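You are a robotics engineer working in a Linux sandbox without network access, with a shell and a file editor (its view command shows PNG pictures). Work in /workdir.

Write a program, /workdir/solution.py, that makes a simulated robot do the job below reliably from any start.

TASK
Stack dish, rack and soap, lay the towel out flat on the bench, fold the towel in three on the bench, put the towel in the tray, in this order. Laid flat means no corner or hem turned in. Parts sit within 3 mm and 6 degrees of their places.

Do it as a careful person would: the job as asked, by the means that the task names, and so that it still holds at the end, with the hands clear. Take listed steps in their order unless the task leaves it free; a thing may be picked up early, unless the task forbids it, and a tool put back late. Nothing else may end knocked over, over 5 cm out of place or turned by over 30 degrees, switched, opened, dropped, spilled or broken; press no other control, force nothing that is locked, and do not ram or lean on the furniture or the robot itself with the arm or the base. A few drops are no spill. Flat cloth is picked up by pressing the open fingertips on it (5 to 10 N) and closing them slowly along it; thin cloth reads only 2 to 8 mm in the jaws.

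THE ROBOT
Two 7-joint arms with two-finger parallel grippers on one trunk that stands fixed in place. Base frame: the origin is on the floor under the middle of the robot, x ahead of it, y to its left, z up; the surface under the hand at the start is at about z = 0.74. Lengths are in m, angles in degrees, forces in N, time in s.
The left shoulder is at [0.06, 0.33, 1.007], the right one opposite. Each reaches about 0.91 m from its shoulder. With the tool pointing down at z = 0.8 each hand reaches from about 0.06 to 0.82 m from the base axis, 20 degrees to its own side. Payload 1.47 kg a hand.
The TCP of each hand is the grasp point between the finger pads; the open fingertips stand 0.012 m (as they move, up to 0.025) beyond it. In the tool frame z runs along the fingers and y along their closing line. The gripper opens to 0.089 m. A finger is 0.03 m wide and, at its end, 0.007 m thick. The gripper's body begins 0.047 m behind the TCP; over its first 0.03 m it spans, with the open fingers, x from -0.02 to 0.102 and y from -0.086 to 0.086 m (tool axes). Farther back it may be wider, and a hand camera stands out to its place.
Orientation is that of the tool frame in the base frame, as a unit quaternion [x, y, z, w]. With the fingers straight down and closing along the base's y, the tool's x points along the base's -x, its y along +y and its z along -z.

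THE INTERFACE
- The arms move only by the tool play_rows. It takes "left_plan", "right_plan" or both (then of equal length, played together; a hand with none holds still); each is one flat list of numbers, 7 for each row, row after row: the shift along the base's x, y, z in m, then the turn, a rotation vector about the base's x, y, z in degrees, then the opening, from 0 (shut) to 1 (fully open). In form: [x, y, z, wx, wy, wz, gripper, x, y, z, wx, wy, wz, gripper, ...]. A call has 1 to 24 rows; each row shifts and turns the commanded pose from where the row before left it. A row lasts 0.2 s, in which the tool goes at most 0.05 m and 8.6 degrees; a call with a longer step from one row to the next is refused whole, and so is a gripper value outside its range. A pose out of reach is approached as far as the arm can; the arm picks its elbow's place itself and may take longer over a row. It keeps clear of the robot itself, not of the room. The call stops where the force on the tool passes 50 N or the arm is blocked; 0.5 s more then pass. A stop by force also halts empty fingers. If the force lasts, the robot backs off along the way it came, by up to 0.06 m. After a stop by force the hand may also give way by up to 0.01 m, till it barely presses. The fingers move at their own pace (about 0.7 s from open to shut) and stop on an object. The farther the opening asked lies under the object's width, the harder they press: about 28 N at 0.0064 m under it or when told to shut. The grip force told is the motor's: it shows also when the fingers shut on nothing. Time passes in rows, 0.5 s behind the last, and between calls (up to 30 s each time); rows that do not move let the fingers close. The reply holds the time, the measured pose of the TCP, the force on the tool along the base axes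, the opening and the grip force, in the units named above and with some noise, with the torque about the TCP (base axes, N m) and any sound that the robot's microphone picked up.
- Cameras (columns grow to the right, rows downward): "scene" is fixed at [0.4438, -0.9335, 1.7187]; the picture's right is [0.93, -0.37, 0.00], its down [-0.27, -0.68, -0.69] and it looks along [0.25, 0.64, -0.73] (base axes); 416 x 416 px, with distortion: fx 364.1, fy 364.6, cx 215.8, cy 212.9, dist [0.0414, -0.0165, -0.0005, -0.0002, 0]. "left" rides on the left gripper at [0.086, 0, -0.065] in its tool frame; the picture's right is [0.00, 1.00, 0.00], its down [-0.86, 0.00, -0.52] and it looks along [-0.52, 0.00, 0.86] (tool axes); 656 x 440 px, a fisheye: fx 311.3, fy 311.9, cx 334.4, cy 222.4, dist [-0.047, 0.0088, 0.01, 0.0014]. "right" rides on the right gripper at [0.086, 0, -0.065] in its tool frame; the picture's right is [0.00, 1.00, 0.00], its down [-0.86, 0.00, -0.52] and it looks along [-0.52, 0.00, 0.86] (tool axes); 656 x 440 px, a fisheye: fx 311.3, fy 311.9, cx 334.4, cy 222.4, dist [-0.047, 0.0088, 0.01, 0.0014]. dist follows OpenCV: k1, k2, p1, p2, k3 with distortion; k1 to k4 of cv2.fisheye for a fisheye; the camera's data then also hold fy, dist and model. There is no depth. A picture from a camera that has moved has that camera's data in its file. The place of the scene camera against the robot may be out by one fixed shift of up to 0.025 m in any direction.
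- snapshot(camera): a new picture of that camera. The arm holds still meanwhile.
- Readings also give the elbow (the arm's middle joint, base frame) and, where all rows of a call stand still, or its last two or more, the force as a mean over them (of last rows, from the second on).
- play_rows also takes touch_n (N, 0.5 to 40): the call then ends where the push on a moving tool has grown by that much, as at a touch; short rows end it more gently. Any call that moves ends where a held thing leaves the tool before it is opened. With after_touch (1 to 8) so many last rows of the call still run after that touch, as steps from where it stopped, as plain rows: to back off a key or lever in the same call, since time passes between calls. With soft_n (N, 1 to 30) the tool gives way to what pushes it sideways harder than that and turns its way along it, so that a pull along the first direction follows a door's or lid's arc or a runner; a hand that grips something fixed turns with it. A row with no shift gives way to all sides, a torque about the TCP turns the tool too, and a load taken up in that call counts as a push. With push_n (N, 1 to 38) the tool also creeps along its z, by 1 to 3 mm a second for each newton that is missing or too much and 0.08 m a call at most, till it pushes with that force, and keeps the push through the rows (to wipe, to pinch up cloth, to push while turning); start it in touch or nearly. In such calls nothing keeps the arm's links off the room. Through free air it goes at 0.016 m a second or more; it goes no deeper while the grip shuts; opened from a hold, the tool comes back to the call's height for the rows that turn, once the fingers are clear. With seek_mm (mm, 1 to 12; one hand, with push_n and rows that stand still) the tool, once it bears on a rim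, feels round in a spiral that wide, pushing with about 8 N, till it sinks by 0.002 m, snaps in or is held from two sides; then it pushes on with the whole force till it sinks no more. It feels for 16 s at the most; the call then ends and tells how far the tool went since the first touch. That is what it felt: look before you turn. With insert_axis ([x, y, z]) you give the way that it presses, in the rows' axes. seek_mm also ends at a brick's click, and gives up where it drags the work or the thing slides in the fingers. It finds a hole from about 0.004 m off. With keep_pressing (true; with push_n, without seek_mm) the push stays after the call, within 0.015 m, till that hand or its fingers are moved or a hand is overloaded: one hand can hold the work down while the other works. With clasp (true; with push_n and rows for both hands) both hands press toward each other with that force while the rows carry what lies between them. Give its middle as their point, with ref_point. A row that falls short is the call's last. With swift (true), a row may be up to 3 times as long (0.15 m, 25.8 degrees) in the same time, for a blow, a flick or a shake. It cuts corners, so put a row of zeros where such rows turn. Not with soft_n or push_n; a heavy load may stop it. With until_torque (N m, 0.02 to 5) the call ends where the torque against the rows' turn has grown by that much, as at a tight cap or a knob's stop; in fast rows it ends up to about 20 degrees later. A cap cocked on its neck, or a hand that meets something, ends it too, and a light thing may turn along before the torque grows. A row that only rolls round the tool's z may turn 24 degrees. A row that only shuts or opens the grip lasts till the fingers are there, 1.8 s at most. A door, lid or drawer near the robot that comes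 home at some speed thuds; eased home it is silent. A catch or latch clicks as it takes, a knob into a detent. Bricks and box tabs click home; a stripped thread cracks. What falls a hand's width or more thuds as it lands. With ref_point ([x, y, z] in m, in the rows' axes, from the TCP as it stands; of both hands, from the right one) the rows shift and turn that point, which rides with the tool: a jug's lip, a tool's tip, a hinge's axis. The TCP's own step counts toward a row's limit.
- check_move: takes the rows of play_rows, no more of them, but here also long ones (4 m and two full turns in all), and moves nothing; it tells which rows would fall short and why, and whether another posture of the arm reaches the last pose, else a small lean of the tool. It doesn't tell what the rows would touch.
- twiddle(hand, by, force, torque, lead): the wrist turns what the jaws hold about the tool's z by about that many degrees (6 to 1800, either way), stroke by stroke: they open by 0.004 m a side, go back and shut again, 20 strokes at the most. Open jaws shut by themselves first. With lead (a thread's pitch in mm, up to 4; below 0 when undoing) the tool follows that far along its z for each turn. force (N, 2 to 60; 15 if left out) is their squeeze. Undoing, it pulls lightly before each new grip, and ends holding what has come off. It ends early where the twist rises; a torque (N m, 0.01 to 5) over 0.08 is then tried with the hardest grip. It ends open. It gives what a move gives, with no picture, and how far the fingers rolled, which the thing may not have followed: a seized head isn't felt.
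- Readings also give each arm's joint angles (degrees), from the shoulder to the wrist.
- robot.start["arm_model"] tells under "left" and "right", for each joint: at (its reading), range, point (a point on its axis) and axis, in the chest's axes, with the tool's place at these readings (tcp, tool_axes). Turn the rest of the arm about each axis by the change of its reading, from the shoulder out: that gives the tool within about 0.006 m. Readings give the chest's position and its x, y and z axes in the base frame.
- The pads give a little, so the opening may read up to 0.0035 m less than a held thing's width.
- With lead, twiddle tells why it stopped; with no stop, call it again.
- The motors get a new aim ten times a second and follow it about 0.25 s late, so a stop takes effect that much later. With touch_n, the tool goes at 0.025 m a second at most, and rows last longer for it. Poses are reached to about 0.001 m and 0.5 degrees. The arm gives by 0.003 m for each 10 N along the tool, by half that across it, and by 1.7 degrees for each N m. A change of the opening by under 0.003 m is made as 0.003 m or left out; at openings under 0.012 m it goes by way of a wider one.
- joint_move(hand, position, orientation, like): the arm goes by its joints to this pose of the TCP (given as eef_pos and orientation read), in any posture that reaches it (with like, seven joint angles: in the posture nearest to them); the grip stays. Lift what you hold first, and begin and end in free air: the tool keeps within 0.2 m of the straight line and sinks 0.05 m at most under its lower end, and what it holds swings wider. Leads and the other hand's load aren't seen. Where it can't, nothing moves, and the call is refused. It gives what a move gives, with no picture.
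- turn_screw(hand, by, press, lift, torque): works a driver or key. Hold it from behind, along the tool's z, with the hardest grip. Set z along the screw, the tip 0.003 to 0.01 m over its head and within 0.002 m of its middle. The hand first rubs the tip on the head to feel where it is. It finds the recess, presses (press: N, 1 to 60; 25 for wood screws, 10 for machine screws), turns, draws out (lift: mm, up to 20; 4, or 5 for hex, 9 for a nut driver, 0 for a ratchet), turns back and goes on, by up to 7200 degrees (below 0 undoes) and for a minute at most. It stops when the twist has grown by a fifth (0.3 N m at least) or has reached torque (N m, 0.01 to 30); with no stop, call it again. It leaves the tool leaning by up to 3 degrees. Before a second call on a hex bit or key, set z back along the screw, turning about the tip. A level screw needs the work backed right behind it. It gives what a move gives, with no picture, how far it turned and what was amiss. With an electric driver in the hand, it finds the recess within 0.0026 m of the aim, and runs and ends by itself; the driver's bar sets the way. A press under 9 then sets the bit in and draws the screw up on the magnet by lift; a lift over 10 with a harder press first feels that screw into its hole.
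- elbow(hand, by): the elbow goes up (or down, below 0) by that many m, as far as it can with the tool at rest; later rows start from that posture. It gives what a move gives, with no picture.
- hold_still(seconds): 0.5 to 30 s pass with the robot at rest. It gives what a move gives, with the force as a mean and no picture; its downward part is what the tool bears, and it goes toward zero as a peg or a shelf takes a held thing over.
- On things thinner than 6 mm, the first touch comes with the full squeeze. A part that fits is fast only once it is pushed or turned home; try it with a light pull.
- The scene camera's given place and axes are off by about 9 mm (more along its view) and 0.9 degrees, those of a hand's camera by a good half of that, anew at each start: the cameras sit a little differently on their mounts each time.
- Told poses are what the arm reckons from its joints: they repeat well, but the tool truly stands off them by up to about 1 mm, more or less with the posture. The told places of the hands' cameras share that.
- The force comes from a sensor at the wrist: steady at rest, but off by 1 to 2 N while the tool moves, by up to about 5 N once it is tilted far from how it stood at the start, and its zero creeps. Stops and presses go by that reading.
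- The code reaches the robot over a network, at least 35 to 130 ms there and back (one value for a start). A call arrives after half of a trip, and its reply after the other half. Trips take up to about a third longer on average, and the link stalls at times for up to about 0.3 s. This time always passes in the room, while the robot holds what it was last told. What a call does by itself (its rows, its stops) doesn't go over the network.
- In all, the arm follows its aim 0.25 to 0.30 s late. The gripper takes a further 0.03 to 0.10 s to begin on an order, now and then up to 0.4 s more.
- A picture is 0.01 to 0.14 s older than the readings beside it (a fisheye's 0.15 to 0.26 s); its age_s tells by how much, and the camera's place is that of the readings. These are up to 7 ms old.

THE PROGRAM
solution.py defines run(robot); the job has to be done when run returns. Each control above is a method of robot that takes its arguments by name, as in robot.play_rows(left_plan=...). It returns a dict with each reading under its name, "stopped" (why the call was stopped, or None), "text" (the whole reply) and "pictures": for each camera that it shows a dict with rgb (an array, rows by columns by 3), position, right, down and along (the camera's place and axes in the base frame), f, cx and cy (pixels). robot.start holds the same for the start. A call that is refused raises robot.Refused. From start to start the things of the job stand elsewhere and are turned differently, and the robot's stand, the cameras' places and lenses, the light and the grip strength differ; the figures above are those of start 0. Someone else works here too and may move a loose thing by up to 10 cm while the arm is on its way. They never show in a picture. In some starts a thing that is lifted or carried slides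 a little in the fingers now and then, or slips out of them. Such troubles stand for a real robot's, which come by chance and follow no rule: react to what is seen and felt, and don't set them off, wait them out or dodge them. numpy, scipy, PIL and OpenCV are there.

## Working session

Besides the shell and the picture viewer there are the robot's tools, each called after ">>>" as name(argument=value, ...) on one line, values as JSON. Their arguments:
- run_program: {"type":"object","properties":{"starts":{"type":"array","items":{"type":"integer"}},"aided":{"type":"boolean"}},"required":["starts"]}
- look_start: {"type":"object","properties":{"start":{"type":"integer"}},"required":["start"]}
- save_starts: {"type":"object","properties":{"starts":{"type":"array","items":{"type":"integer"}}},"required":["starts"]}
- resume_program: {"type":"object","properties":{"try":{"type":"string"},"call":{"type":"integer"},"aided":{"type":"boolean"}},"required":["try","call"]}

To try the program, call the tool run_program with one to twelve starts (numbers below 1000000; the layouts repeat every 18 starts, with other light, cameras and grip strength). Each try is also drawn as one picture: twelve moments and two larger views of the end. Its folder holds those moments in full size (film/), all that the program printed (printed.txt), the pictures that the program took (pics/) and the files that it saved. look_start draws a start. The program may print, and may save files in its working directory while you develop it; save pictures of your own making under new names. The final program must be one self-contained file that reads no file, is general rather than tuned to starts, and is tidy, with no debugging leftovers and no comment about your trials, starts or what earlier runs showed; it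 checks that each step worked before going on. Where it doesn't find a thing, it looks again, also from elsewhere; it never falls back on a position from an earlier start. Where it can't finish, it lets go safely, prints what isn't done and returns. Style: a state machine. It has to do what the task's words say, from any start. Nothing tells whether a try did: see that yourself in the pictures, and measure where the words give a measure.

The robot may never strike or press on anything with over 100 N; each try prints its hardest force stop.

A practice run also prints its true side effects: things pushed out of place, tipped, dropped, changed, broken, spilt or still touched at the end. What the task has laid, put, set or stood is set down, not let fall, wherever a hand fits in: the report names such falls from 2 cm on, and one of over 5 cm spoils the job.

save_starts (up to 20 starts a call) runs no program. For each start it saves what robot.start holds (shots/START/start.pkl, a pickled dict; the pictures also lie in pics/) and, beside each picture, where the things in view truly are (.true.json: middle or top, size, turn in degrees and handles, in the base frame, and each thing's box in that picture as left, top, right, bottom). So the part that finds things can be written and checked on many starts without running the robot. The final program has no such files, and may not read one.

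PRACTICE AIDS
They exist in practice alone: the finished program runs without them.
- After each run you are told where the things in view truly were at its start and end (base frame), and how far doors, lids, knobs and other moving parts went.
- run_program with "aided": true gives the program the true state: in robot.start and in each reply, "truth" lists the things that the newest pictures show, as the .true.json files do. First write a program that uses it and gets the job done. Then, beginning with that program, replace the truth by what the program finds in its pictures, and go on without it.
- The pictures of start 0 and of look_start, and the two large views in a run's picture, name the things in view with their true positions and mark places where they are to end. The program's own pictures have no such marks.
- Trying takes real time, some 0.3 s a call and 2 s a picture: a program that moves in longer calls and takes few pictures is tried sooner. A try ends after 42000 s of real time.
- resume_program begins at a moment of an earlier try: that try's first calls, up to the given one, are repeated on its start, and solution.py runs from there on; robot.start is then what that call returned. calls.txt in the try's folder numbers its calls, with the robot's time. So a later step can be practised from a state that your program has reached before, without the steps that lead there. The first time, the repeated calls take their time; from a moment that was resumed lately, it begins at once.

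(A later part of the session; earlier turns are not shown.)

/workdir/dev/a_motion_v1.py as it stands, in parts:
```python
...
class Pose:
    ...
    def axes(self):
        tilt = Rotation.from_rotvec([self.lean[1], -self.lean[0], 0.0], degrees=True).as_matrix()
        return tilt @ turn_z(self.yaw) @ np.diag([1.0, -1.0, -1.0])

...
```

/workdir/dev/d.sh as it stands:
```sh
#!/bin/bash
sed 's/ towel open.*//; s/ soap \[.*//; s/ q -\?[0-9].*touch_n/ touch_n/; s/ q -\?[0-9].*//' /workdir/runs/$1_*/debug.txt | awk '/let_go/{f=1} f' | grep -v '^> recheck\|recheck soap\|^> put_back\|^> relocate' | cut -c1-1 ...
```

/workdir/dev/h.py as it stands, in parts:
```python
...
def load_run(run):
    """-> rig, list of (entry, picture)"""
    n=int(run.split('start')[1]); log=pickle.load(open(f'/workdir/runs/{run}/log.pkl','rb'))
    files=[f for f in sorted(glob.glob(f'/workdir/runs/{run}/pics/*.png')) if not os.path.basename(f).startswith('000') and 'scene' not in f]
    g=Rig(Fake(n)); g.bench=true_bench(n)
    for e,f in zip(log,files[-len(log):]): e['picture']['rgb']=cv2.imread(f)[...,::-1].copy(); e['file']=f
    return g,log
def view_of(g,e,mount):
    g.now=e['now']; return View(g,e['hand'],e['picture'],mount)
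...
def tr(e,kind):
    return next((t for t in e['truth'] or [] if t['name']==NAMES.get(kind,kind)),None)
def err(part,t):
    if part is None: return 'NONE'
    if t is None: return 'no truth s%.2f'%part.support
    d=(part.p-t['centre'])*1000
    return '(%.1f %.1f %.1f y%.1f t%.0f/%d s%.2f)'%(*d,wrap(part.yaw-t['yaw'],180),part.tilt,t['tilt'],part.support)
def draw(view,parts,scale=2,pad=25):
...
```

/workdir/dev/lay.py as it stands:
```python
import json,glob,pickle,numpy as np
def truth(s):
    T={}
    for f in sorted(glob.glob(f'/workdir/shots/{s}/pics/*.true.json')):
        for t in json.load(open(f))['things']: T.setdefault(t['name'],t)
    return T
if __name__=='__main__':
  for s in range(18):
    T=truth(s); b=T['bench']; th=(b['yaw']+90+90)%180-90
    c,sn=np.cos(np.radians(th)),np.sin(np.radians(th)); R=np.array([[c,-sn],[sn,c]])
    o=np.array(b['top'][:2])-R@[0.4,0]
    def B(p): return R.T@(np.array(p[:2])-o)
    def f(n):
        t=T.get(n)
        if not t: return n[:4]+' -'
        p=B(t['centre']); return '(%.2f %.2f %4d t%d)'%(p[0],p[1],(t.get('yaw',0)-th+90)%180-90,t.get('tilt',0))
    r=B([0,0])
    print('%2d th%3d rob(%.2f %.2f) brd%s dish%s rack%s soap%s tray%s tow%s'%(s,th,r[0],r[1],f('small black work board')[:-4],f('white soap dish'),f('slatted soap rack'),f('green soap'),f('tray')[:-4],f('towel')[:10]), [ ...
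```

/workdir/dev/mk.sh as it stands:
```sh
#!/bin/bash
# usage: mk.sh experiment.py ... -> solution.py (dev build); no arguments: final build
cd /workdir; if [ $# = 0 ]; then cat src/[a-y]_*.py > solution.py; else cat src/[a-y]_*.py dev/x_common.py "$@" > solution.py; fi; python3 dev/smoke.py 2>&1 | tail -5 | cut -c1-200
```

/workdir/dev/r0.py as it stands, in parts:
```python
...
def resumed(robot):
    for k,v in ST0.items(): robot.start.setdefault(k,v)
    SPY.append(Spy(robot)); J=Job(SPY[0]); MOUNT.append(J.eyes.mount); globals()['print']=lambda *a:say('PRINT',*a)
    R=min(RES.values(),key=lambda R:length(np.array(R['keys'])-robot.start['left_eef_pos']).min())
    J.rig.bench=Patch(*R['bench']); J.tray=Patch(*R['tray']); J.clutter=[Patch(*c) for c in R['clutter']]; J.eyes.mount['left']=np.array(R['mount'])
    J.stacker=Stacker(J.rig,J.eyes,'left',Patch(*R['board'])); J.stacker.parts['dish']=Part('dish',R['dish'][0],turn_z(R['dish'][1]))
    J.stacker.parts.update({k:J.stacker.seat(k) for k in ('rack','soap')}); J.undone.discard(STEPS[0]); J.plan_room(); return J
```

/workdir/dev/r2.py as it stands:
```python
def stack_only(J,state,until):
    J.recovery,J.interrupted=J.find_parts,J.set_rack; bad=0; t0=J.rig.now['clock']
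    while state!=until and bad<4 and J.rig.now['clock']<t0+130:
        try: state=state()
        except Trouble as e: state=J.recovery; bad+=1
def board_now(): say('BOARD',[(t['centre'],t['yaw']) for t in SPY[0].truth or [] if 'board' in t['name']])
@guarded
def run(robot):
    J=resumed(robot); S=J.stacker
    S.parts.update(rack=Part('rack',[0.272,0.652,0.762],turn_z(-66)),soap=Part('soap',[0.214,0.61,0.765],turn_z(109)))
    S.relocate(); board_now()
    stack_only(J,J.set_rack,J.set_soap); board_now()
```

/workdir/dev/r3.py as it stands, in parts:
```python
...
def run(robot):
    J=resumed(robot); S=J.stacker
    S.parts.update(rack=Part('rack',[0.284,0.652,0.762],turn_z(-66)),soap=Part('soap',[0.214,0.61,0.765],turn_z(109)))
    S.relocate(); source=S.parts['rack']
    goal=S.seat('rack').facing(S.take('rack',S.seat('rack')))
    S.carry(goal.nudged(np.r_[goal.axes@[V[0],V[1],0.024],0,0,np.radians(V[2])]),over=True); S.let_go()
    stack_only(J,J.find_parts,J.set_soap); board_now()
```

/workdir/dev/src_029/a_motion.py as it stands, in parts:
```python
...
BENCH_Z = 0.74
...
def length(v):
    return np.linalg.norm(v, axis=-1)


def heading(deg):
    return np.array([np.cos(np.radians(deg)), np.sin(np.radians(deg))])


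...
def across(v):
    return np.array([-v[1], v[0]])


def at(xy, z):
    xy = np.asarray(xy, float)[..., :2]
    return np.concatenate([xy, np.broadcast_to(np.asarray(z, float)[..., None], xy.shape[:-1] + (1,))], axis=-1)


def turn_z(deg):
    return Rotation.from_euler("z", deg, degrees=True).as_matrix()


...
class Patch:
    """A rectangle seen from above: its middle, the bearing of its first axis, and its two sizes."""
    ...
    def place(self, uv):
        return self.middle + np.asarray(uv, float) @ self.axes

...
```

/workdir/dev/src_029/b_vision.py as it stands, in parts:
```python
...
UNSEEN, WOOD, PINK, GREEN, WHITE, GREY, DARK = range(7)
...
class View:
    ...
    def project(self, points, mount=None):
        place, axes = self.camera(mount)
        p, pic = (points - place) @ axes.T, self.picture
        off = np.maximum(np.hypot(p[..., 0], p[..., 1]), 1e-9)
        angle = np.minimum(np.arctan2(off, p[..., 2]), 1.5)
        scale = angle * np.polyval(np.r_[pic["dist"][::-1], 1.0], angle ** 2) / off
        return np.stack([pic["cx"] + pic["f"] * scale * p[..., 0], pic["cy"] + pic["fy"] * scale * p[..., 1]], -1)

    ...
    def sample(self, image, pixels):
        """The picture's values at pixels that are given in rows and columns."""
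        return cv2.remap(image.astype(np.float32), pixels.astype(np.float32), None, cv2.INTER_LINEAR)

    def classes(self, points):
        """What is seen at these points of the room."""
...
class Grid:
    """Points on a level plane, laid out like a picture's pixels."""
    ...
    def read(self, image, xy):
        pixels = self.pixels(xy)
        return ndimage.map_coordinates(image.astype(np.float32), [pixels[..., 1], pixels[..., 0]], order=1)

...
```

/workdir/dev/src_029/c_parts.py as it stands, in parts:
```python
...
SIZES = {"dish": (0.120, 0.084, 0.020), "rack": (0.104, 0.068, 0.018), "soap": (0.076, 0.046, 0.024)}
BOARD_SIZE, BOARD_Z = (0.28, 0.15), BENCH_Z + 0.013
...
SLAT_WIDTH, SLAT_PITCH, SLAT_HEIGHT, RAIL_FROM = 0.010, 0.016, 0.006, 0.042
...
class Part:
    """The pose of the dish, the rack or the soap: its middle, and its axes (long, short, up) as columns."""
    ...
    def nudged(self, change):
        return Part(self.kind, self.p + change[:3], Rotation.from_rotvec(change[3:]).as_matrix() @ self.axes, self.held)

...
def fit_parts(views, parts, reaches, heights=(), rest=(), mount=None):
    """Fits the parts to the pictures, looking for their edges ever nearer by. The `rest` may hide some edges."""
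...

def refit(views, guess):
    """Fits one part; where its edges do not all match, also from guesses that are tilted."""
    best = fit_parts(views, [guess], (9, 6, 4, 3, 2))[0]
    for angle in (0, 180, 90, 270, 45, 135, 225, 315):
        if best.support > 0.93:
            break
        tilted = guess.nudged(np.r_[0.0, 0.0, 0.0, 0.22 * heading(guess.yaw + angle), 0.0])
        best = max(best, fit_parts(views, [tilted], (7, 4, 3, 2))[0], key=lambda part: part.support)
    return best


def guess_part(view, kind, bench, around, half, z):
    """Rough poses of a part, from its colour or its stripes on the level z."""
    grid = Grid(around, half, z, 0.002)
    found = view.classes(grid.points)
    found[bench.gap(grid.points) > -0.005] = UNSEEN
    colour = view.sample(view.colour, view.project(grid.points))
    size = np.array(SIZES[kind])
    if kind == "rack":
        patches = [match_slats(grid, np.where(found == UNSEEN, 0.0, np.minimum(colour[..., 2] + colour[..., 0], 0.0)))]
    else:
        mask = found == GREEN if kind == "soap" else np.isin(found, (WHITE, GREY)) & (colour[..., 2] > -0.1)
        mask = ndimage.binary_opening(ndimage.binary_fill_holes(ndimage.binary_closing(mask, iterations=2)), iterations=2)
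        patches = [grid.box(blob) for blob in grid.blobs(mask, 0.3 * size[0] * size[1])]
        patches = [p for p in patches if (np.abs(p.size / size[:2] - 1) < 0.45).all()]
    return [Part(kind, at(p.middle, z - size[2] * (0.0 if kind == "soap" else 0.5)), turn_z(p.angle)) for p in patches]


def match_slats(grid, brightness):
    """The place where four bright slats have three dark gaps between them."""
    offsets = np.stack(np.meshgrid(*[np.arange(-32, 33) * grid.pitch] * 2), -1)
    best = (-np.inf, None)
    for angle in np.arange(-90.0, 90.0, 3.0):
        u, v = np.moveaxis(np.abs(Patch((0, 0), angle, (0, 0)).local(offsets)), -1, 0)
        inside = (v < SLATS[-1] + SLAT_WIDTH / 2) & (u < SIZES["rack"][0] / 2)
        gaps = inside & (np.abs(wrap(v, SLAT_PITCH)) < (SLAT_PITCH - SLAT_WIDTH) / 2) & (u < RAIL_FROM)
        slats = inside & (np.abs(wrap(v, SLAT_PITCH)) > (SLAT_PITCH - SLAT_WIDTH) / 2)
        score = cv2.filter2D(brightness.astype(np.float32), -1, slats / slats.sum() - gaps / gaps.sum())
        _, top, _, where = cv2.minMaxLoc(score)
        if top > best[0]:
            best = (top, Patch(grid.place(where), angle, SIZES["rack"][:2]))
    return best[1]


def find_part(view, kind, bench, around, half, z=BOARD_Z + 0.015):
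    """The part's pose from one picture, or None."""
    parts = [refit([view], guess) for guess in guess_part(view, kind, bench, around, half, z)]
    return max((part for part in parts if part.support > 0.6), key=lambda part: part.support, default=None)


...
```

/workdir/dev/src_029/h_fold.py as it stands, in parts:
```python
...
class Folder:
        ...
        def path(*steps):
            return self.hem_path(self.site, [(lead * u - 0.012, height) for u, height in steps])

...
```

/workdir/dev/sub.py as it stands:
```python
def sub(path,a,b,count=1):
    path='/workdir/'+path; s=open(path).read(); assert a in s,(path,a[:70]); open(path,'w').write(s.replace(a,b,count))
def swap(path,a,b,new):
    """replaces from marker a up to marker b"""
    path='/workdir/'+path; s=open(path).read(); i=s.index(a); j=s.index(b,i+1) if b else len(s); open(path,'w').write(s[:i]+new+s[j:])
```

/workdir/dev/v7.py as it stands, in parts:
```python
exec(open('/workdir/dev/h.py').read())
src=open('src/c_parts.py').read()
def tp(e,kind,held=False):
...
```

>>> resume_program(try="030_start21", call=42, aided=true)

```text
start 21: the program ran to its end; ended at 124 s after 31 calls; force stops 0; side effects: none; picture: runs/035_start21/film.png
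truly, at the start (base frame, m): white soap dish middle [0.394, 0.759, 0.763], turned -102.0 degrees; slatted soap rack middle [0.3, 0.663, 0.762], turned -66.0 degrees; green soap middle [0.214, 0.61, 0.765], turned 109.0 degrees; towel middle [0.562, 0.38, 0.765], its own corners [[0.591, 0.294, 0.743], [0.626, 0.394, 0.743], [0.591, 0.499, 0.743], [0.537, 0.304, 0.786]], 20% lying open; bench top [0.689, 0.444, 0.74], turned -59.0 degrees; tray inside top [0.718, 0.084, 0.745], turned -71.0 degrees; tray middle [0.718, 0.084, 0.754], turned -71.0 degrees; small black work board middle [0.311, 0.667, 0.746], turned -68.0 degrees
truly, at the end (base frame, m): white soap dish middle [0.398, 0.72, 0.763], turned -68.0 degrees; slatted soap rack middle [0.399, 0.721, 0.768], turned -68.0 degrees; green soap middle [0.214, 0.61, 0.765], turned 109.0 degrees; towel middle [0.562, 0.38, 0.765], its own corners [[0.591, 0.294, 0.743], [0.626, 0.394, 0.743], [0.591, 0.499, 0.743], [0.537, 0.304, 0.786]], 20% lying open; bench top [0.689, 0.444, 0.74], turned -59.0 degrees; tray inside top [0.718, 0.084, 0.745], turned -71.0 degrees; small black work board middle [0.311, 0.667, 0.746], turned -68.0 degrees
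```

```bash
cd /workdir && dev/d.sh 035 70 | grep -v '^# .* play\|STATE'
```

```text
> let_go
# 13 LOOK left [3] dish [0.398, 0.72, 0.763] y-68.0 t0 rack [0.4, 0.721, 0.782] y-61.0 t0
< recheck dish[0.398  0.7204 0.7625] y-67.9 t1.9 s0.95
< recheck rack[0.4    0.7217 0.7802] y-61.1 t1.1 s0.91
> inspect rack
# 15 LOOK left [4] dish [0.398, 0.72, 0.763] y-68.0 t0 rack [0.4, 0.721, 0.782] y-61.0 t0
< inspect False
> inspect rack
# 17 LOOK left [5] dish [0.398, 0.72, 0.763] y-68.0 t0 rack [0.4, 0.721, 0.782] y-61.0 t0
< inspect False
> stack rack
> take rack rack[0.3986 0.7202 0.7664] y-67.8 t0.3 s0.00
# 19 LOOK left [6] dish [0.398, 0.72, 0.763] y-68.0 t0 rack [0.4, 0.721, 0.782] y-61.0 t0
< recheck rack[0.3998 0.7212 0.7808] y-60.9 t0.3 s0.83
# 21 LOOK left [7] dish [0.398, 0.72, 0.763] y-68.0 t0 rack [0.4, 0.721, 0.782] y-61.0 t0
< recheck rack[0.4    0.7211 0.7809] y-60.8 t0.6 s0.74
< take -67.8186
> sight
# 26 LOOK left [8] dish [0.398, 0.72, 0.763] y-68.0 t0 rack [0.399, 0.72, 0.788] y-68.0 t0
< sight True
> lower rack[0.3986 0.7202 0.7714] y-67.8 t0.3 s0.00
< lower 0.0005
> let_go
> inspect rack
# 31 LOOK left [9] dish [0.398, 0.72, 0.763] y-68.0 t0 rack [0.399, 0.721, 0.768] y-68.0 t0
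< inspect True
BOARD [([0.311, 0.667, 0.746], -68.0)]
```

```bash
cd /workdir && cat dev/mont.py; cat > dev/m3.py <<'EOF'
exec(open('/workdir/dev/h.py').read())
g,log=load_run('034_start21'); ims=[]
for e in log[3:8]:
    v=view_of(g,e,e['mount']); t=tr(e,'rack'); t0=time.time()
    gs=guess_part(v,'rack',g.bench,t['centre'],0.2,BOARD_Z+0.015); f=[refit([v],q) for q in gs]
    print([err(q,t) for q in gs],[err(q,t) for q in f],'%.1f'%(time.time()-t0))
    ims.append(cv2.resize(draw(v,[max(f,key=lambda p:p.support)],3,90),(400,400)))
cv2.imwrite('/workdir/pics/m.png',np.hstack(ims[:4]))
EOF
python3 dev/m3.py; cat src/b_vision.py | sed -n 1,110p
```

```text
import sys,cv2,numpy as np,os
def mont(files,out,nc=3,scale=1.0,label=True):
    ims=[]
    for f in files:
        im=cv2.imread(f) if isinstance(f,str) else f.copy()
        if scale!=1: im=cv2.resize(im,None,fx=scale,fy=scale,interpolation=cv2.INTER_AREA if scale<1 else cv2.INTER_CUBIC)
        if label and isinstance(f,str): cv2.putText(im,os.path.basename(f)[:-4],(3,14),0,0.5,(0,255,255),1)
        ims.append(im)
    H=max(i.shape[0] for i in ims);W=max(i.shape[1] for i in ims)
    nr=(len(ims)+nc-1)//nc
    M=np.zeros((H*nr,W*min(nc,len(ims)),3),np.uint8)
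    for k,i in enumerate(ims): M[k//nc*H:k//nc*H+i.shape[0],k%nc*W:k%nc*W+i.shape[1]]=i
    cv2.imwrite(out,M)
if __name__=='__main__':
    mont(sys.argv[3:],'/workdir/pics/m.png',int(sys.argv[1]),float(sys.argv[2]))
['(-16.0 -4.0 -8.0 y-1.0 t0/36 s0.00)'] ['(-18.6 -7.9 4.6 y-1.4 t21/36 s0.36)'] 0.6
['(-28.0 -90.0 -8.0 y89.0 t0/36 s0.00)'] ['(-32.7 -96.4 -16.0 y88.0 t11/36 s0.16)'] 0.6
['(-16.0 -4.0 -8.0 y-1.0 t0/36 s0.00)'] ['(-21.8 -9.0 10.9 y0.9 t27/36 s0.39)'] 0.6
['(-26.0 -90.0 -8.0 y89.0 t0/36 s0.00)'] ['(-33.5 -92.2 -0.9 y86.2 t15/36 s0.16)'] 0.6
['(-32.0 -120.0 -8.0 y77.0 t0/36 s0.00)'] ['(-31.0 -112.0 -9.9 y84.3 t13/36 s0.17)'] 0.6


# ---------------------------------------------------------------- pictures

UNSEEN, WOOD, PINK, GREEN, WHITE, GREY, DARK = range(7)
TINTS = {WOOD: (0.0, 0.0), PINK: (0.15, 0.38), GREEN: (-0.41, 0.02), GREY: (-0.21, 0.30)}
BENCH_SIZE = (0.8, 1.2)
TRAY_SIZE, TRAY_WALL = (0.365, 0.215), 0.008


class View:
    """A hand camera's picture. Colours are taken relative to the bench's wood, which undoes any cast."""

    def __init__(self, rig, hand, picture, mount):
        self.hand, self.picture, self.mount = hand, picture, mount
        self.rgb = np.asarray(picture["rgb"], np.float32)
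        self.seen = self.unhidden(rig)
        logs = np.log(cv2.GaussianBlur(self.rgb, (0, 0), 1.0) + 4.0)
        colour = np.dstack([logs[..., 0] - logs[..., 1], logs[..., 2] - logs[..., 1], logs[..., 1]])
        warm = self.seen & (colour[..., 2] > 3.7) & (colour[..., 0] > 0.03) & (colour[..., 1] < -0.17)
        if warm.sum() < 2000:
            raise Trouble("the bench is not in the picture")
        self.colour = colour - np.median(colour[warm], axis=0)

    def camera(self, mount=None):
        """The camera's place and axes, with the correction (shift, turn) of its mount."""
        mount = self.mount if mount is None else mount
        axes = np.array([self.picture[k] for k in ("right", "down", "along")], float)
        return self.picture["position"] + mount[:3] @ axes, Rotation.from_rotvec(mount[3:]).as_matrix() @ axes

    def project(self, points, mount=None):
        place, axes = self.camera(mount)
        p, pic = (points - place) @ axes.T, self.picture
        off = np.maximum(np.hypot(p[..., 0], p[..., 1]), 1e-9)
        angle = np.minimum(np.arctan2(off, p[..., 2]), 1.5)
        scale = angle * np.polyval(np.r_[pic["dist"][::-1], 1.0], angle ** 2) / off
        return np.stack([pic["cx"] + pic["f"] * scale * p[..., 0], pic["cy"] + pic["fy"] * scale * p[..., 1]], -1)

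    def unhidden(self, rig):
        """The pixels inside the lens's circle that neither the own gripper nor the other arm covers."""
        seen = np.zeros(self.rgb.shape[:2], np.uint8)
        cv2.circle(seen, (int(self.picture["cx"]), int(self.picture["cy"])), int(1.0 * self.picture["f"]), 1, -1)
        tool, half = rig.pose(self.hand), rig.opening(self.hand) / 2
        tip = tip_reach(2 * half) + 0.001
        boxes = [((-0.017, 0.017), (half - 0.002, half + 0.011), (tip - 0.035, tip)),
                 ((-0.018, 0.018), (half - 0.002, half + 0.024), (tip - 0.065, tip - 0.035)),
                 ((-0.022, 0.022), (half * 0.6, half + 0.04), (-0.1, tip - 0.055)),
                 ((-0.04, 0.04), (0.0, 0.06), (-0.1, -0.052))]
        for box, side in itertools.product(boxes, (1, -1)):
            corners = np.array(list(itertools.product(*box))) * [1, side, 1]
            pairs = np.array([(a + b) / 2 for a, b in itertools.combinations_with_replacement(corners, 2)])
            pixels = self.project(tool.p + pairs @ tool.axes.T)
            cv2.fillConvexPoly(seen, cv2.convexHull(pixels.astype(np.int32)), 0)
        other = OTHER[self.hand]
        shell = unit([p for p in itertools.product((-1, 0, 1), repeat=3) if any(p)])
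        place, axes = self.camera()
        for ball, radius in zip(rig.arm[other].balls(rig.joints(other)), Arm.RADII + 0.012):
            if (ball - place) @ axes[2] > radius:
                cv2.fillConvexPoly(seen, cv2.convexHull(self.project(ball + radius * shell).astype(np.int32)), 0)
        return cv2.erode(seen, np.ones((7, 7), np.uint8), borderValue=0) > 0

    def sample(self, image, pixels):
        """The picture's values at pixels that are given in rows and columns."""
        return cv2.remap(image.astype(np.float32), pixels.astype(np.float32), None, cv2.INTER_LINEAR)

    def classes(self, points):
        """What is seen at these points of the room."""
        pixels = self.project(points)
        colour = self.sample(self.colour, pixels)
        nearest = np.argmin([length(colour[..., :2] - tint) for tint in TINTS.values()], axis=0)
        found = np.array(list(TINTS))[nearest]
        found[(found == GREY) & (colour[..., 2] > 0.14)] = WHITE
        found[(found == GREY) & (colour[..., 2] < -0.5)] = DARK
        found[self.sample(self.seen, pixels) < 0.99] = UNSEEN
        return found


class Grid:
    """Points on a level plane, laid out like a picture's pixels."""

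    def __init__(self, middle, half, z, pitch):
        self.pitch = pitch
        self.low = np.asarray(middle[:2], float) - half
        steps = np.arange(int(2 * half / pitch) + 1) * pitch
        self.points = at(self.low + np.stack(np.meshgrid(steps, steps), -1), z)

    def place(self, pixels):
        return self.low + np.asarray(pixels, float) * self.pitch

    def pixels(self, xy):
        return (np.asarray(xy)[..., :2] - self.low) / self.pitch

    def read(self, image, xy):
        pixels = self.pixels(xy)
        return ndimage.map_coordinates(image.astype(np.float32), [pixels[..., 1], pixels[..., 0]], order=1)

    def blobs(self, mask, least_area):
        """The connected parts of a mask, the largest first."""
        labels, count = ndimage.label(mask)
        areas = np.bincount(labels.ravel(), minlength=count + 1)[1:] * self.pitch ** 2
        return [labels == k + 1 for k in np.argsort(-areas) if areas[k] >= least_area]

    def box(self, mask):
        """The least rectangle round a mask, its long axis first."""
        middle, size, angle = cv2.minAreaRect(np.argwhere(mask)[:, ::-1].astype(np.float32))
        if size[0] < size[1]:
            size, angle = size[::-1], angle + 90
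        return Patch(self.place(middle), wrap(angle, 180), (np.array(size) + 1) * self.pitch)

    def match(self, evidence, size, angles, profile):
```

View /workdir/pics/m.png

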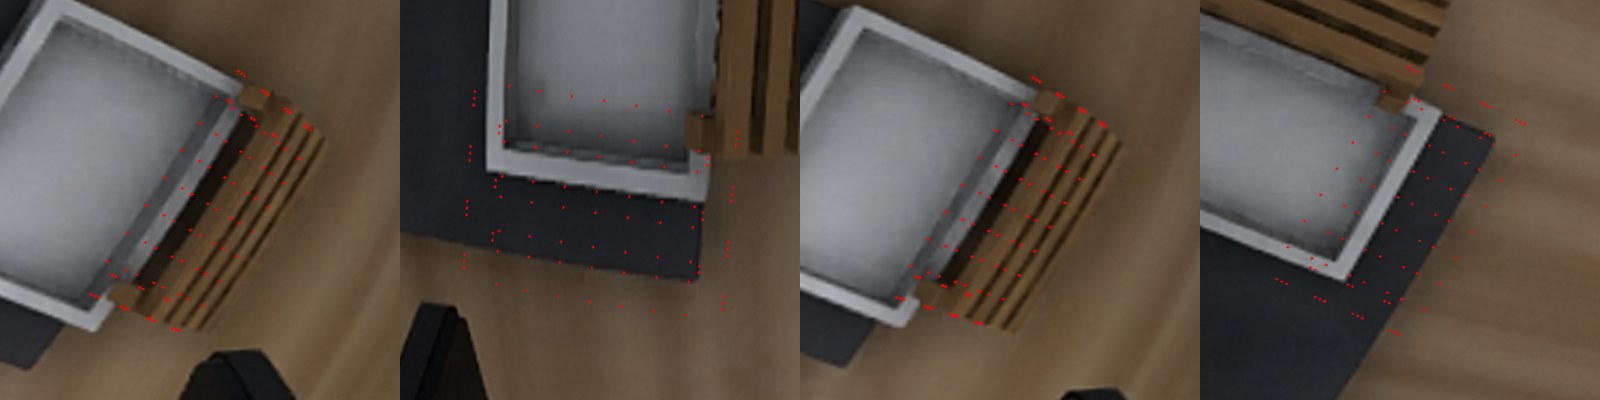

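```bash
cd /workdir && sed 's/ towel open.*//; s/ soap \[.*//' runs/026_start5/debug.txt | awk '/STATE set_rack/{f=1} /STATE set_soap/{f=0} f' | grep -v '^# .* play\|^> recheck' | cut -c1-150 | head -30; cat > dev/m3.py <<'EOF'
exec(open('/workdir/dev/h.py').read())
g,log=load_run('026_start5'); ims=[]
for e in log[8:18]:
    t=tr(e,'rack')
    if not t or t['centre'][2]>0.757: continue
    v=view_of(g,e,e['mount']); t0=time.time()
    gs=guess_part(v,'rack',g.bench,t['centre'],0.2,BOARD_Z+0.015); f=[refit([v],q) for q in gs]
    print([err(q,t) for q in gs],[err(q,t) for q in f],'%.1f'%(time.time()-t0))
    ims.append(cv2.resize(draw(v,[max(f,key=lambda p:p.support)],3,90),(400,400)))
cv2.imwrite('/workdir/pics/m.png',np.hstack(ims[:4]))
EOF
python3 dev/m3.py
```

```text
STATE set_rack
> stack rack
> take rack rack[0.5062 0.2915 0.7674] y82.8 t0.2 s0.00
# 36 LOOK left [9] dish [0.506, 0.291, 0.763] y83.0 t0 rack [0.388, 0.139, 0.749] y-100.0 t0
< recheck rack[0.386  0.1605 0.7544] y78.7 t7.6 s0.84
# 38 LOOK left [10] dish [0.506, 0.291, 0.763] y83.0 t0 rack [0.388, 0.139, 0.749] y-100.0 t0
< recheck rack[0.3876 0.1394 0.7483] y79.6 t0.2 s0.86
# 40 LOOK left [11] dish [0.506, 0.291, 0.763] y83.0 t0 rack [0.388, 0.139, 0.749] y-100.0 t0
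< recheck rack[0.3875 0.139  0.748 ] y79.6 t0.9 s0.88
# 42 LOOK left [12] dish [0.506, 0.291, 0.763] y83.0 t0 rack [0.388, 0.139, 0.749] y-100.0 t0
< recheck rack[0.3878 0.1389 0.7479] y79.6 t0.4 s0.77
< take 82.8101
> sight
# 50 LOOK left [13] dish [0.506, 0.291, 0.763] y83.0 t0 rack [0.506, 0.291, 0.785] y-97.0 t0
< sight False
> sight
# 53 LOOK left [14] dish [0.506, 0.291, 0.763] y83.0 t0 rack [0.507, 0.291, 0.789] y-97.0 t0
< sight True
> lower rack[0.5062 0.2915 0.7724] y82.8 t0.2 s0.00
< lower 0.0000
> let_go
> inspect rack
# 58 LOOK left [15] dish [0.506, 0.291, 0.763] y83.0 t0 rack [0.506, 0.291, 0.768] y-98.0 t0
< inspect True
['(6.0 38.0 3.0 y5.0 t0/8 s0.00)'] ['(8.1 37.0 6.5 y0.6 t7/8 s0.46)'] 0.6
['(-2.0 22.0 10.0 y-2.0 t0/0 s0.00)'] ['(-2.0 21.5 5.4 y-1.3 t8/0 s0.84)'] 0.6
['(0.0 4.0 10.0 y-2.0 t0/0 s0.00)'] ['(-0.4 0.4 -0.7 y-0.4 t0/0 s0.86)'] 0.6
['(0.0 4.0 10.0 y-2.0 t0/0 s0.00)'] ['(-0.5 -0.0 -1.0 y-0.4 t1/0 s0.89)'] 0.6
['(2.0 10.0 10.0 y1.0 t0/0 s0.00)'] ['(-0.2 -0.1 -1.1 y-0.4 t0/0 s0.78)'] 0.6
```

View /workdir/pics/m.png

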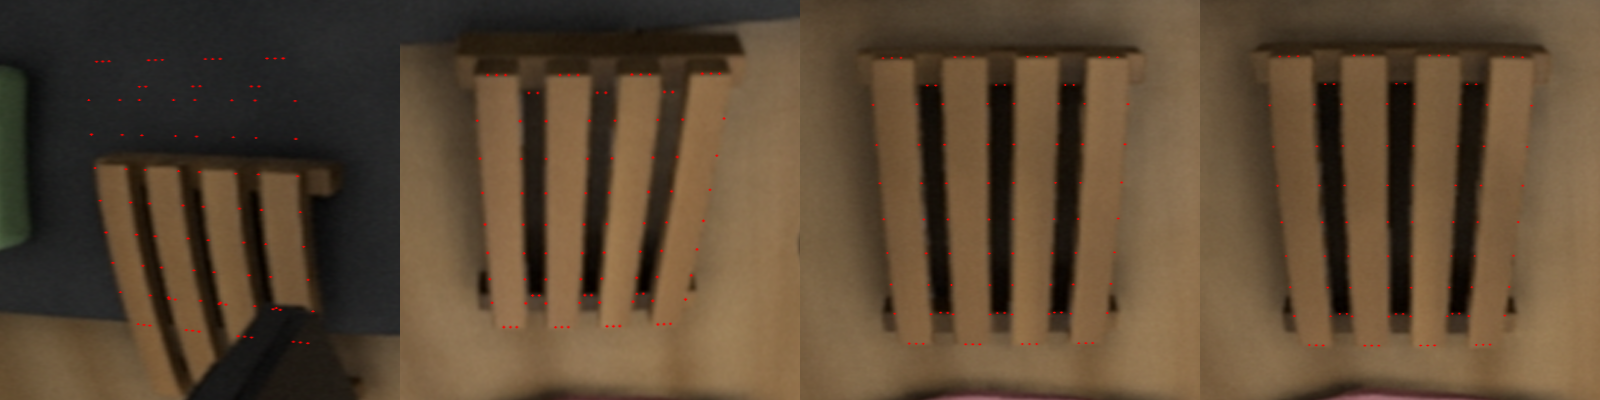

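```bash
cd /workdir && cat > dev/m4.py <<'EOF'
exec(open('/workdir/dev/h.py').read())
def match_slats2(grid, brightness, half):
    best = (-np.inf, None)
    middle = (np.array(brightness.shape) - 1) / 2
    for angle in np.arange(-90.0, 90.0, 3.0):
        turned = cv2.warpAffine(brightness, cv2.getRotationMatrix2D(tuple(middle), angle, 1.0), brightness.shape)
        gap = cv2.blur(np.minimum(np.roll(turned, half, 0), np.roll(turned, -half, 0)) - turned, (43, 1))
        _, top, _, where = cv2.minMaxLoc(cv2.blur(np.min([np.roll(gap, k * half, 0) for k in (-2, 0, 2)], axis=0),(5,1)))
        if top > best[0]:
            best = (top, Patch(grid.place(Patch(middle, angle, (0, 0)).place(where - middle)), angle, SIZES["rack"][:2]))
    return best[1]
def refit2(views, guess):
    best = fit_parts(views, [guess], (9, 6, 4, 3, 2))[0]
    for tilt,angle in [(0.22,a) for a in (0, 180, 90, 270, 45, 135, 225, 315)]+[(0.55,0),(0.55,180)]:
        if best.support > 0.93: break
        tilted = guess.nudged(np.r_[0.0, 0.0, 0.0, tilt * heading(guess.yaw + angle), 0.0])
        tilted.p+= guess.size[2]/2*(guess.axes[:,2]-tilted.axes[:,2])
        best = max(best, fit_parts(views, [tilted], (7, 4, 3, 2))[0], key=lambda part: part.support)
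    return best
def find2(view,bench,around,half,z=BOARD_Z+0.015):
    grid = Grid(around, half, z, 0.002); found = view.classes(grid.points); found[bench.gap(grid.points) > -0.005] = UNSEEN
    colour = view.sample(view.colour, view.project(grid.points)); b=np.where(found == UNSEEN, 0.0, np.minimum(colour[..., 2] + colour[..., 0], 0.0)).astype(np.float32)
    return max((refit2([view],Part('rack',at(p.middle,z-0.009),turn_z(p.angle))) for p in [match_slats2(grid,b,h) for h in (4,3)]),key=lambda p:p.support)
def good(p,t): return 'none' if p is None or p.support<0.6 else 'ok' if length((p.p-t['centre'])[:2])<0.005 else 'WRONG'
def one(run):
    g,log=load_run(run); out=[]; rng=np.random.default_rng(1)
    for k,e in enumerate(log[:14]):
        t=tr(e,'rack')
        if not t or e['hand']!='left' or e['now']['left_eef_pos'][2]<0.88 or (k<2 and run<'030'): continue
        v=view_of(g,e,log[-1]['mount'] if log[-1]['hand']=='left' else e['mount']); c=np.array(t['centre'][:2])+rng.normal(size=2)*0.03
        a=find_part(v,'rack',g.bench,c,0.22); b=find2(v,g.bench,c,0.22); out.append((good(a,t),good(b,t)))
        if out[-1][1]!='ok' or run[:3]=='034': print(run,k,err(a,t),err(b,t),flush=True)
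    return out
if __name__=='__main__':
    import multiprocessing as mp,collections; cv2.setNumThreads(1)
    runs=[os.path.basename(d) for r in sys.argv[1:] for d in sorted(glob.glob(f'/workdir/runs/{r}_*'))]
    with mp.Pool(2) as p: print(collections.Counter(sum(p.map(one,runs,1),[])))
EOF
time OMP_NUM_THREADS=1 python3 dev/m4.py 034 031 032 033 035 029 027
```

```text
034_start21 0 (-0.5 1.3 -1.2 y0.1 t1/0 s0.95) (-0.5 1.3 -1.2 y0.1 t1/0 s0.95)
034_start21 3 NONE (-13.2 -31.8 3.1 y-1.5 t37/36 s0.27)
031_start21 4 (-0.3 0.6 -0.4 y0.2 t1/0 s0.88) (-15.0 -5.4 -0.7 y0.3 t1/0 s0.68)
034_start21 4 NONE (0.4 -0.4 -2.1 y0.4 t36/36 s0.78)
034_start21 5 NONE (-22.2 -9.0 11.7 y0.5 t27/36 s0.40)
034_start21 6 NONE (0.6 -0.3 -3.4 y0.0 t35/36 s0.80)
034_start21 7 NONE (-21.3 -58.2 -5.8 y-11.8 t13/36 s0.04)
034_start21 8 NONE (-7.0 7.4 -25.1 y4.4 t17/36 s0.29)
034_start21 9 NONE (-0.1 -0.0 -2.0 y0.3 t36/36 s0.79)
034_start21 10 NONE (-20.6 -8.4 8.2 y1.2 t27/36 s0.38)
034_start21 11 NONE (-0.0 -0.4 -2.4 y0.2 t36/36 s0.79)
034_start21 12 NONE (-16.2 -71.3 -11.5 y-3.7 t16/36 s0.23)
034_start21 13 NONE (-25.9 -10.8 10.7 y-2.5 t38/36 s0.39)
029_start25 4 NONE (33.0 4.3 17.0 y-3.7 t20/8 s0.36)
029_start38 5 NONE (-10.2 1.7 16.7 y-10.7 t13/8 s0.39)
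029_start45 4 (0.7 -0.4 1.0 y-0.9 t4/8 s0.87) (7.5 -8.0 16.6 y0.0 t10/8 s0.68)
027_start20 2 NONE (-13.5 -24.4 -0.1 y3.5 t12/8 s0.31)
027_start20 5 NONE (-59.1 159.4 -4.3 y-10.9 t7/8 s0.12)
027_start22 5 NONE (0.5 18.9 2.9 y-1.3 t6/8 s0.55)
027_start24 4 NONE (-176.9 -14.0 14.2 y64.9 t21/8 s0.67)
027_start32 4 (-0.0 0.2 2.1 y0.1 t1/0 s0.82) (16.1 6.6 39.4 y1.2 t16/0 s0.83)
027_start35 2 (-8.3 -1.3 32.2 y1.5 t6/8 s0.87) (-8.3 -1.3 32.3 y1.5 t6/8 s0.87)
027_start35 3 (-6.5 -1.1 31.9 y0.7 t4/8 s0.86) (-6.5 -1.1 31.8 y0.7 t4/8 s0.86)
027_start35 4 NONE (-3.5 30.8 1.1 y10.1 t14/8 s0.21)
027_start35 5 (8.3 -3.5 30.0 y0.7 t8/8 s0.89) (8.3 -3.5 30.1 y0.7 t8/8 s0.89)
027_start35 9 (-6.7 -1.6 32.4 y0.8 t4/8 s0.86) (-6.7 -1.6 32.4 y0.8 t4/8 s0.86)
027_start35 13 (-6.1 -0.8 30.7 y0.8 t3/8 s0.87) (-6.1 -0.9 30.9 y0.8 t4/8 s0.86)
Counter({('ok', 'ok'): 96, ('none', 'none'): 13, ('none', 'ok'): 10, ('WRONG', 'WRONG'): 5, ('ok', 'WRONG'): 3, ('WRONG', 'ok'): 1, ('none', 'WRONG'): 1})
real	1m50.193s
user	3m30.158s
sys	0m1.155s
```

```bash
cd /workdir && python3 - <<'EOF'
import sys; sys.path.insert(0,'dev')
from sub import sub
s=open('src/c_parts.py').read()
a=s.index('def match_slats'); b=s.index('def find_part')
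s=s[:a]+'''def match_slats(grid, brightness):
    """Places where four bright slats have three dark gaps between them, at their true pitch or foreshortened."""
    middle, true_step = (np.array(brightness.shape) - 1) / 2, round(SLAT_PITCH / 2 / grid.pitch)
    for step, merge in ((true_step, np.mean), (true_step, np.min), (true_step - 1, np.min)):
        best = (-np.inf, None)
        for angle in np.arange(-90.0, 90.0, 3.0):
            turned = cv2.warpAffine(brightness, cv2.getRotationMatrix2D(tuple(middle), angle, 1.0), brightness.shape)
            slat, gap = cv2.blur(turned, (51, 3)), cv2.blur(turned, (41, 1))
            depth = merge([np.roll(slat, k * step, 0) for k in (-1, 1)], axis=0) - gap
            _, top, _, where = cv2.minMaxLoc(merge([np.roll(depth, k * step, 0) for k in (-2, 0, 2)], axis=0))
            if top > best[0]:
                best = (top, Patch(grid.place(Patch(middle, angle, (0, 0)).place(where - middle)), angle, SIZES["rack"][:2]))
        yield best[1]


'''+s[b:]
open('src/c_parts.py','w').write(s)
sub('src/c_parts.py','''        patches = [match_slats(grid, np.where(found == UNSEEN, 0.0, np.minimum(colour[..., 2] + colour[..., 0], 0.0)))]
''','''        patches = match_slats(grid, np.where(found == UNSEEN, 0.0, np.minimum(colour[..., 2] + colour[..., 0], 0.0)))
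''')
sub('src/c_parts.py','''    for angle in (0, 180, 90, 270, 45, 135, 225, 315):
        if best.support > 0.93:
            break
        tilted = guess.nudged(np.r_[0.0, 0.0, 0.0, 0.22 * heading(guess.yaw + angle), 0.0])
''','''    for tilt, angle in [(0.22, a) for a in (0, 180, 90, 270, 45, 135, 225, 315)] + [(0.55, a) for a in (0, 180, 90, 270)]:
        if best.support > (0.93 if tilt < 0.3 else 0.75):
            break
        about = tilt * heading(guess.yaw + angle)
        tilted = guess.nudged(np.r_[guess.size[2] / 2 * across(about), 0.0, about, 0.0])
''')
EOF
cat > dev/m4.py <<'EOF'
exec(open('/workdir/dev/h.py').read())
OLD={}
for f in sorted(glob.glob('/workdir/dev/src_029/[a-c]_*.py')): exec(open(f).read(),OLD)
def good(p,t): return 'none' if p is None or p.support<0.6 else 'ok' if length((p.p-t['centre'])[:2])<0.005 else 'WRONG'
def one(run):
    g,log=load_run(run); out=[]; rng=np.random.default_rng(1)
    for k,e in enumerate(log[:14]):
      for kind in KINDS:
        t=tr(e,kind)
        if not t or e['hand']!='left' or e['now']['left_eef_pos'][2]<0.88 or (k<2 and run<'030') or run=='027_start35': continue
        v=view_of(g,e,log[-1]['mount'] if log[-1]['hand']=='left' else e['mount']); c=np.array(t['centre'][:2])+rng.normal(size=2)*0.03
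        a=OLD['find_part'](v,kind,g.bench,c,0.22); t0=time.time(); b=find_part(v,kind,g.bench,c,0.22); out.append((kind,good(a,t),good(b,t)))
        if out[-1][2]!='ok' and out[-1][1:]!=('none','none'): print(run,k,kind,err(a,t),err(b,t),'%.1f'%(time.time()-t0),flush=True)
    return out
KINDS=sys.argv[1].split(',')
if __name__=='__main__':
    import multiprocessing as mp,collections; cv2.setNumThreads(1)
    runs=[os.path.basename(d) for r in sys.argv[2:] for d in sorted(glob.glob(f'/workdir/runs/{r}_*'))]
    with mp.Pool(2) as p: print(collections.Counter(sum(p.map(one,runs,1),[])))
EOF
time OMP_NUM_THREADS=1 python3 dev/m4.py rack,dish,soap 034 031 032 033 035 029 027
```

```text
034_start21 6 rack NONE (10.2 -7.5 -63.4 y1.1 t21/36 s0.66) 2.0
034_start21 9 rack NONE (7.9 -5.7 -44.5 y1.0 t24/36 s0.65) 1.6
029_start21 4 soap (-9.3 -37.4 -28.1 y-68.2 t30/0 s0.76) (9.9 -6.0 16.3 y-71.4 t34/0 s0.73) 0.8
029_start25 4 soap (0.7 -1.1 -5.6 y1.6 t13/0 s1.00) (5.2 -0.2 11.3 y-1.4 t26/0 s0.87) 0.7
029_start39 4 soap (-16.6 -44.7 -39.0 y-68.9 t27/0 s0.66) (3.1 -14.2 6.7 y-75.3 t31/0 s0.72) 0.9
027_start20 2 dish (0.2 -0.1 0.3 y0.2 t18/18 s0.99) (-13.6 -14.5 20.5 y3.0 t13/18 s0.81) 0.5
027_start20 5 dish (0.3 0.4 -0.6 y0.1 t17/18 s1.00) (-2.6 -7.2 8.1 y1.6 t10/18 s0.72) 0.7
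027_start24 4 soap (-7.1 -4.4 -7.3 y14.9 t22/0 s0.63) (-1.1 -6.5 -8.7 y13.2 t24/0 s0.68) 0.9
Counter({('soap', 'ok', 'ok'): 117, ('dish', 'ok', 'ok'): 111, ('rack', 'ok', 'ok'): 99, ('rack', 'none', 'none'): 18, ('dish', 'none', 'none'): 10, ('rack', 'none', 'ok'): 3, ('soap', 'WRONG', 'WRONG'): 3, ('rack', 'none', 'WRONG'): 2, ('dish', 'ok', 'WRONG'): 2, ('soap', 'none', 'none'): 2, ('soap', 'ok', 'WRONG'): 1, ('rack', 'WRONG', 'ok'): 1})
real	2m46.545s
user	5m21.277s
sys	0m0.866s
```

```bash
cd /workdir && python3 - <<'EOF'
import sys; sys.path.insert(0,'dev')
from sub import sub
sub('src/c_parts.py','''        about = tilt * heading(guess.yaw + angle)
        tilted = guess.nudged(np.r_[guess.size[2] / 2 * across(about), 0.0, about, 0.0])
''','''        about = tilt * heading(guess.yaw + angle)
        tilted = guess.nudged(np.r_[(tilt > 0.3) * guess.size[2] / 2 * across(about), 0.0, about, 0.0])
''')
sub('src/c_parts.py','''            slat, gap = cv2.blur(turned, (51, 3)), cv2.blur(turned, (41, 1))
            depth = merge([np.roll(slat, k * step, 0) for k in (-1, 1)], axis=0) - gap
''','''            depth = cv2.blur(merge([np.roll(turned, k * step, 0) for k in (-1, 1)], axis=0) - turned, (45, 1))
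''')
EOF
sed -i "s/if out\[-1\]\[2\]!='ok' and out\[-1\]\[1:\]!=('none','none')/if out[-1][1]!=out[-1][2]/" dev/m4.py
time OMP_NUM_THREADS=1 python3 dev/m4.py rack,dish,soap 034 031 032 033 035 029 027
```

```text
034_start21 4 rack NONE (0.5 -0.3 -2.0 y0.4 t35/36 s0.78) 1.9
032_start21 3 rack NONE (-0.6 0.7 -0.5 y0.4 t0/0 s0.86) 1.6
034_start21 6 rack NONE (0.2 -0.4 -2.3 y0.3 t36/36 s0.79) 1.8
034_start21 9 rack NONE (-0.1 -0.0 -2.0 y0.3 t36/36 s0.79) 1.8
034_start21 11 rack NONE (-0.1 -0.4 -2.4 y0.2 t36/36 s0.79) 1.8
029_start35 4 rack NONE (2.1 -2.8 5.5 y-0.9 t5/8 s0.84) 1.7
029_start38 2 rack NONE (44.3 3.5 -52.0 y2.7 t20/8 s0.76) 1.3
029_start38 5 rack NONE (3.0 -0.2 1.1 y0.5 t11/8 s0.78) 1.8
029_start48 4 rack NONE (2.6 -2.9 5.6 y-0.1 t2/0 s0.87) 1.4
029_start53 4 rack NONE (3.0 -3.1 4.3 y-0.5 t7/8 s0.86) 1.6
027_start22 2 rack (13.0 -0.8 -17.1 y-1.9 t8/8 s0.66) (0.0 -0.5 -1.3 y-0.9 t7/8 s0.85) 1.7
027_start22 5 rack NONE (2.6 1.0 0.7 y-10.0 t27/8 s0.81) 2.0
027_start24 4 rack NONE (-179.7 -15.0 11.1 y67.0 t19/8 s0.67) 2.0
027_start30 4 rack NONE (2.7 -3.2 4.3 y-0.0 t2/0 s0.89) 1.4
Counter({('soap', 'ok', 'ok'): 118, ('dish', 'ok', 'ok'): 113, ('rack', 'ok', 'ok'): 99, ('rack', 'none', 'ok'): 11, ('rack', 'none', 'none'): 10, ('dish', 'none', 'none'): 10, ('soap', 'WRONG', 'WRONG'): 3, ('rack', 'none', 'WRONG'): 2, ('soap', 'none', 'none'): 2, ('rack', 'WRONG', 'ok'): 1})
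real	2m31.866s
user	4m49.599s
sys	0m0.806s
```

```bash
cd /workdir && python3 - <<'EOF'
import sys; sys.path.insert(0,'dev')
from sub import sub
s=open('src/c_parts.py').read()
a=s.index('def refit'); b=s.index('def guess_part')
s=s[:a]+'''def refit(views, guess):
    """Fits one part; where its edges do not all match, also from guesses that are tilted or lean steeply."""
    best = fit_parts(views, [guess], (9, 6, 4, 3, 2))[0]
    hinges = [heading(guess.yaw + angle) for angle in (0, 180, 90, 270, 45, 135, 225, 315)]
    tilts = [(0.93, np.r_[0.0, 0.0, 0.0, 0.22 * hinge, 0.0]) for hinge in hinges]
    tilts += [(0.75, np.r_[0.005 * across(hinge), 0.0, 0.55 * hinge, 0.0]) for hinge in hinges[:4]]
    for enough, tilt in tilts:
        if best.support <= enough:
            best = max(best, fit_parts(views, [guess.nudged(tilt)], (7, 4, 3, 2))[0], key=lambda part: part.support)
    return best


'''+s[b:]
open('src/c_parts.py','w').write(s)
sub('src/c_parts.py','''    return max((part for part in parts if part.support > 0.6), key=lambda part: part.support, default=None)
''','''    parts = [part for part in parts if part.support > 0.6 and part.p[2] > BENCH_Z - 0.02]
    return max(parts, key=lambda part: part.support, default=None)
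''')
EOF
cat dev/q4.py; cat > dev/r4.py <<'EOF'
@guarded
def run(robot):
    J=resumed(robot); S=J.stacker
    S.parts.update(rack=Part('rack',[0.44,0.74,0.79],turn_z(-66)),soap=Part('soap',[0.214,0.61,0.765],turn_z(109)))
    stack_only(J,J.find_parts,J.set_soap); board_now()
EOF
dev/mk.sh dev/g0.py dev/r0.py dev/r2.py dev/r4.py; sed -n 52,57p runs/034_start21/calls.txt
```

```text
exec(open('/workdir/dev/h.py').read())
def one(run):
    g,log=load_run(run); M=np.zeros(6); n=int(run.split('start')[1]); t0=time.time()
    S=[e for e in log if e['tag']=='survey'][:4]; views=[view_of(g,e,M) for e in S]; board=true_patch(n,NAMES['board'])
    sight=[[(v,p) for v in views for p in [find_part(v,k,g.bench,board.middle,0.28)] if p] for k in SIZES]
    parts=calibrate(views,[s for s in sight if s],M)
    s='%s %s %s d%s %s %.0fs'%(run[9:],[len(s) for s in sight],(M*1000).round().astype(int),np.abs((M-log[7]['mount'])*1000).max().round(1),' '.join(err(p,tr(S[0],p.kind)) for p in parts),time.time()-t0)
    return s
import multiprocessing as mp; cv2.setNumThreads(1)
with mp.Pool(2) as p:
    for l in p.imap(one,[os.path.basename(d) for r in sys.argv[1:] for d in sorted(glob.glob(f'runs/{r}_start*'))]): print(l,flush=True)
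smoke ok
52 96.1 s play_rows
53 97.9 s play_rows
54 100.1 s play_rows
55 102.3 s play_rows
56 102.4 s snapshot
57 105.0 s play_rows
```

>>> resume_program(try="034_start21", call=55, aided=true)

```text
start 21: the program ran to its end; ended at 135 s after 16 calls; force stops 0; side effects: none; picture: runs/036_start21/film.png
truly, at the start (base frame, m): white soap dish middle [0.394, 0.759, 0.763], turned -102.0 degrees; slatted soap rack middle [0.3, 0.663, 0.762], turned -66.0 degrees; green soap middle [0.214, 0.61, 0.765], turned 109.0 degrees; towel middle [0.562, 0.38, 0.765], its own corners [[0.591, 0.294, 0.743], [0.626, 0.394, 0.743], [0.591, 0.499, 0.743], [0.537, 0.304, 0.786]], 20% lying open; bench top [0.689, 0.444, 0.74], turned -59.0 degrees; tray inside top [0.718, 0.084, 0.745], turned -71.0 degrees; tray middle [0.718, 0.084, 0.754], turned -71.0 degrees; small black work board middle [0.311, 0.667, 0.746], turned -68.0 degrees
truly, at the end (base frame, m): white soap dish middle [0.398, 0.72, 0.763], turned -68.0 degrees; slatted soap rack middle [0.456, 0.752, 0.767], turned -68.0 degrees; green soap middle [0.214, 0.61, 0.765], turned 109.0 degrees; towel middle [0.562, 0.38, 0.765], its own corners [[0.591, 0.294, 0.743], [0.626, 0.394, 0.743], [0.591, 0.499, 0.743], [0.537, 0.304, 0.786]], 20% lying open; bench top [0.689, 0.444, 0.74], turned -59.0 degrees; tray inside top [0.718, 0.084, 0.745], turned -71.0 degrees; small black work board middle [0.311, 0.667, 0.746], turned -68.0 degrees
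```

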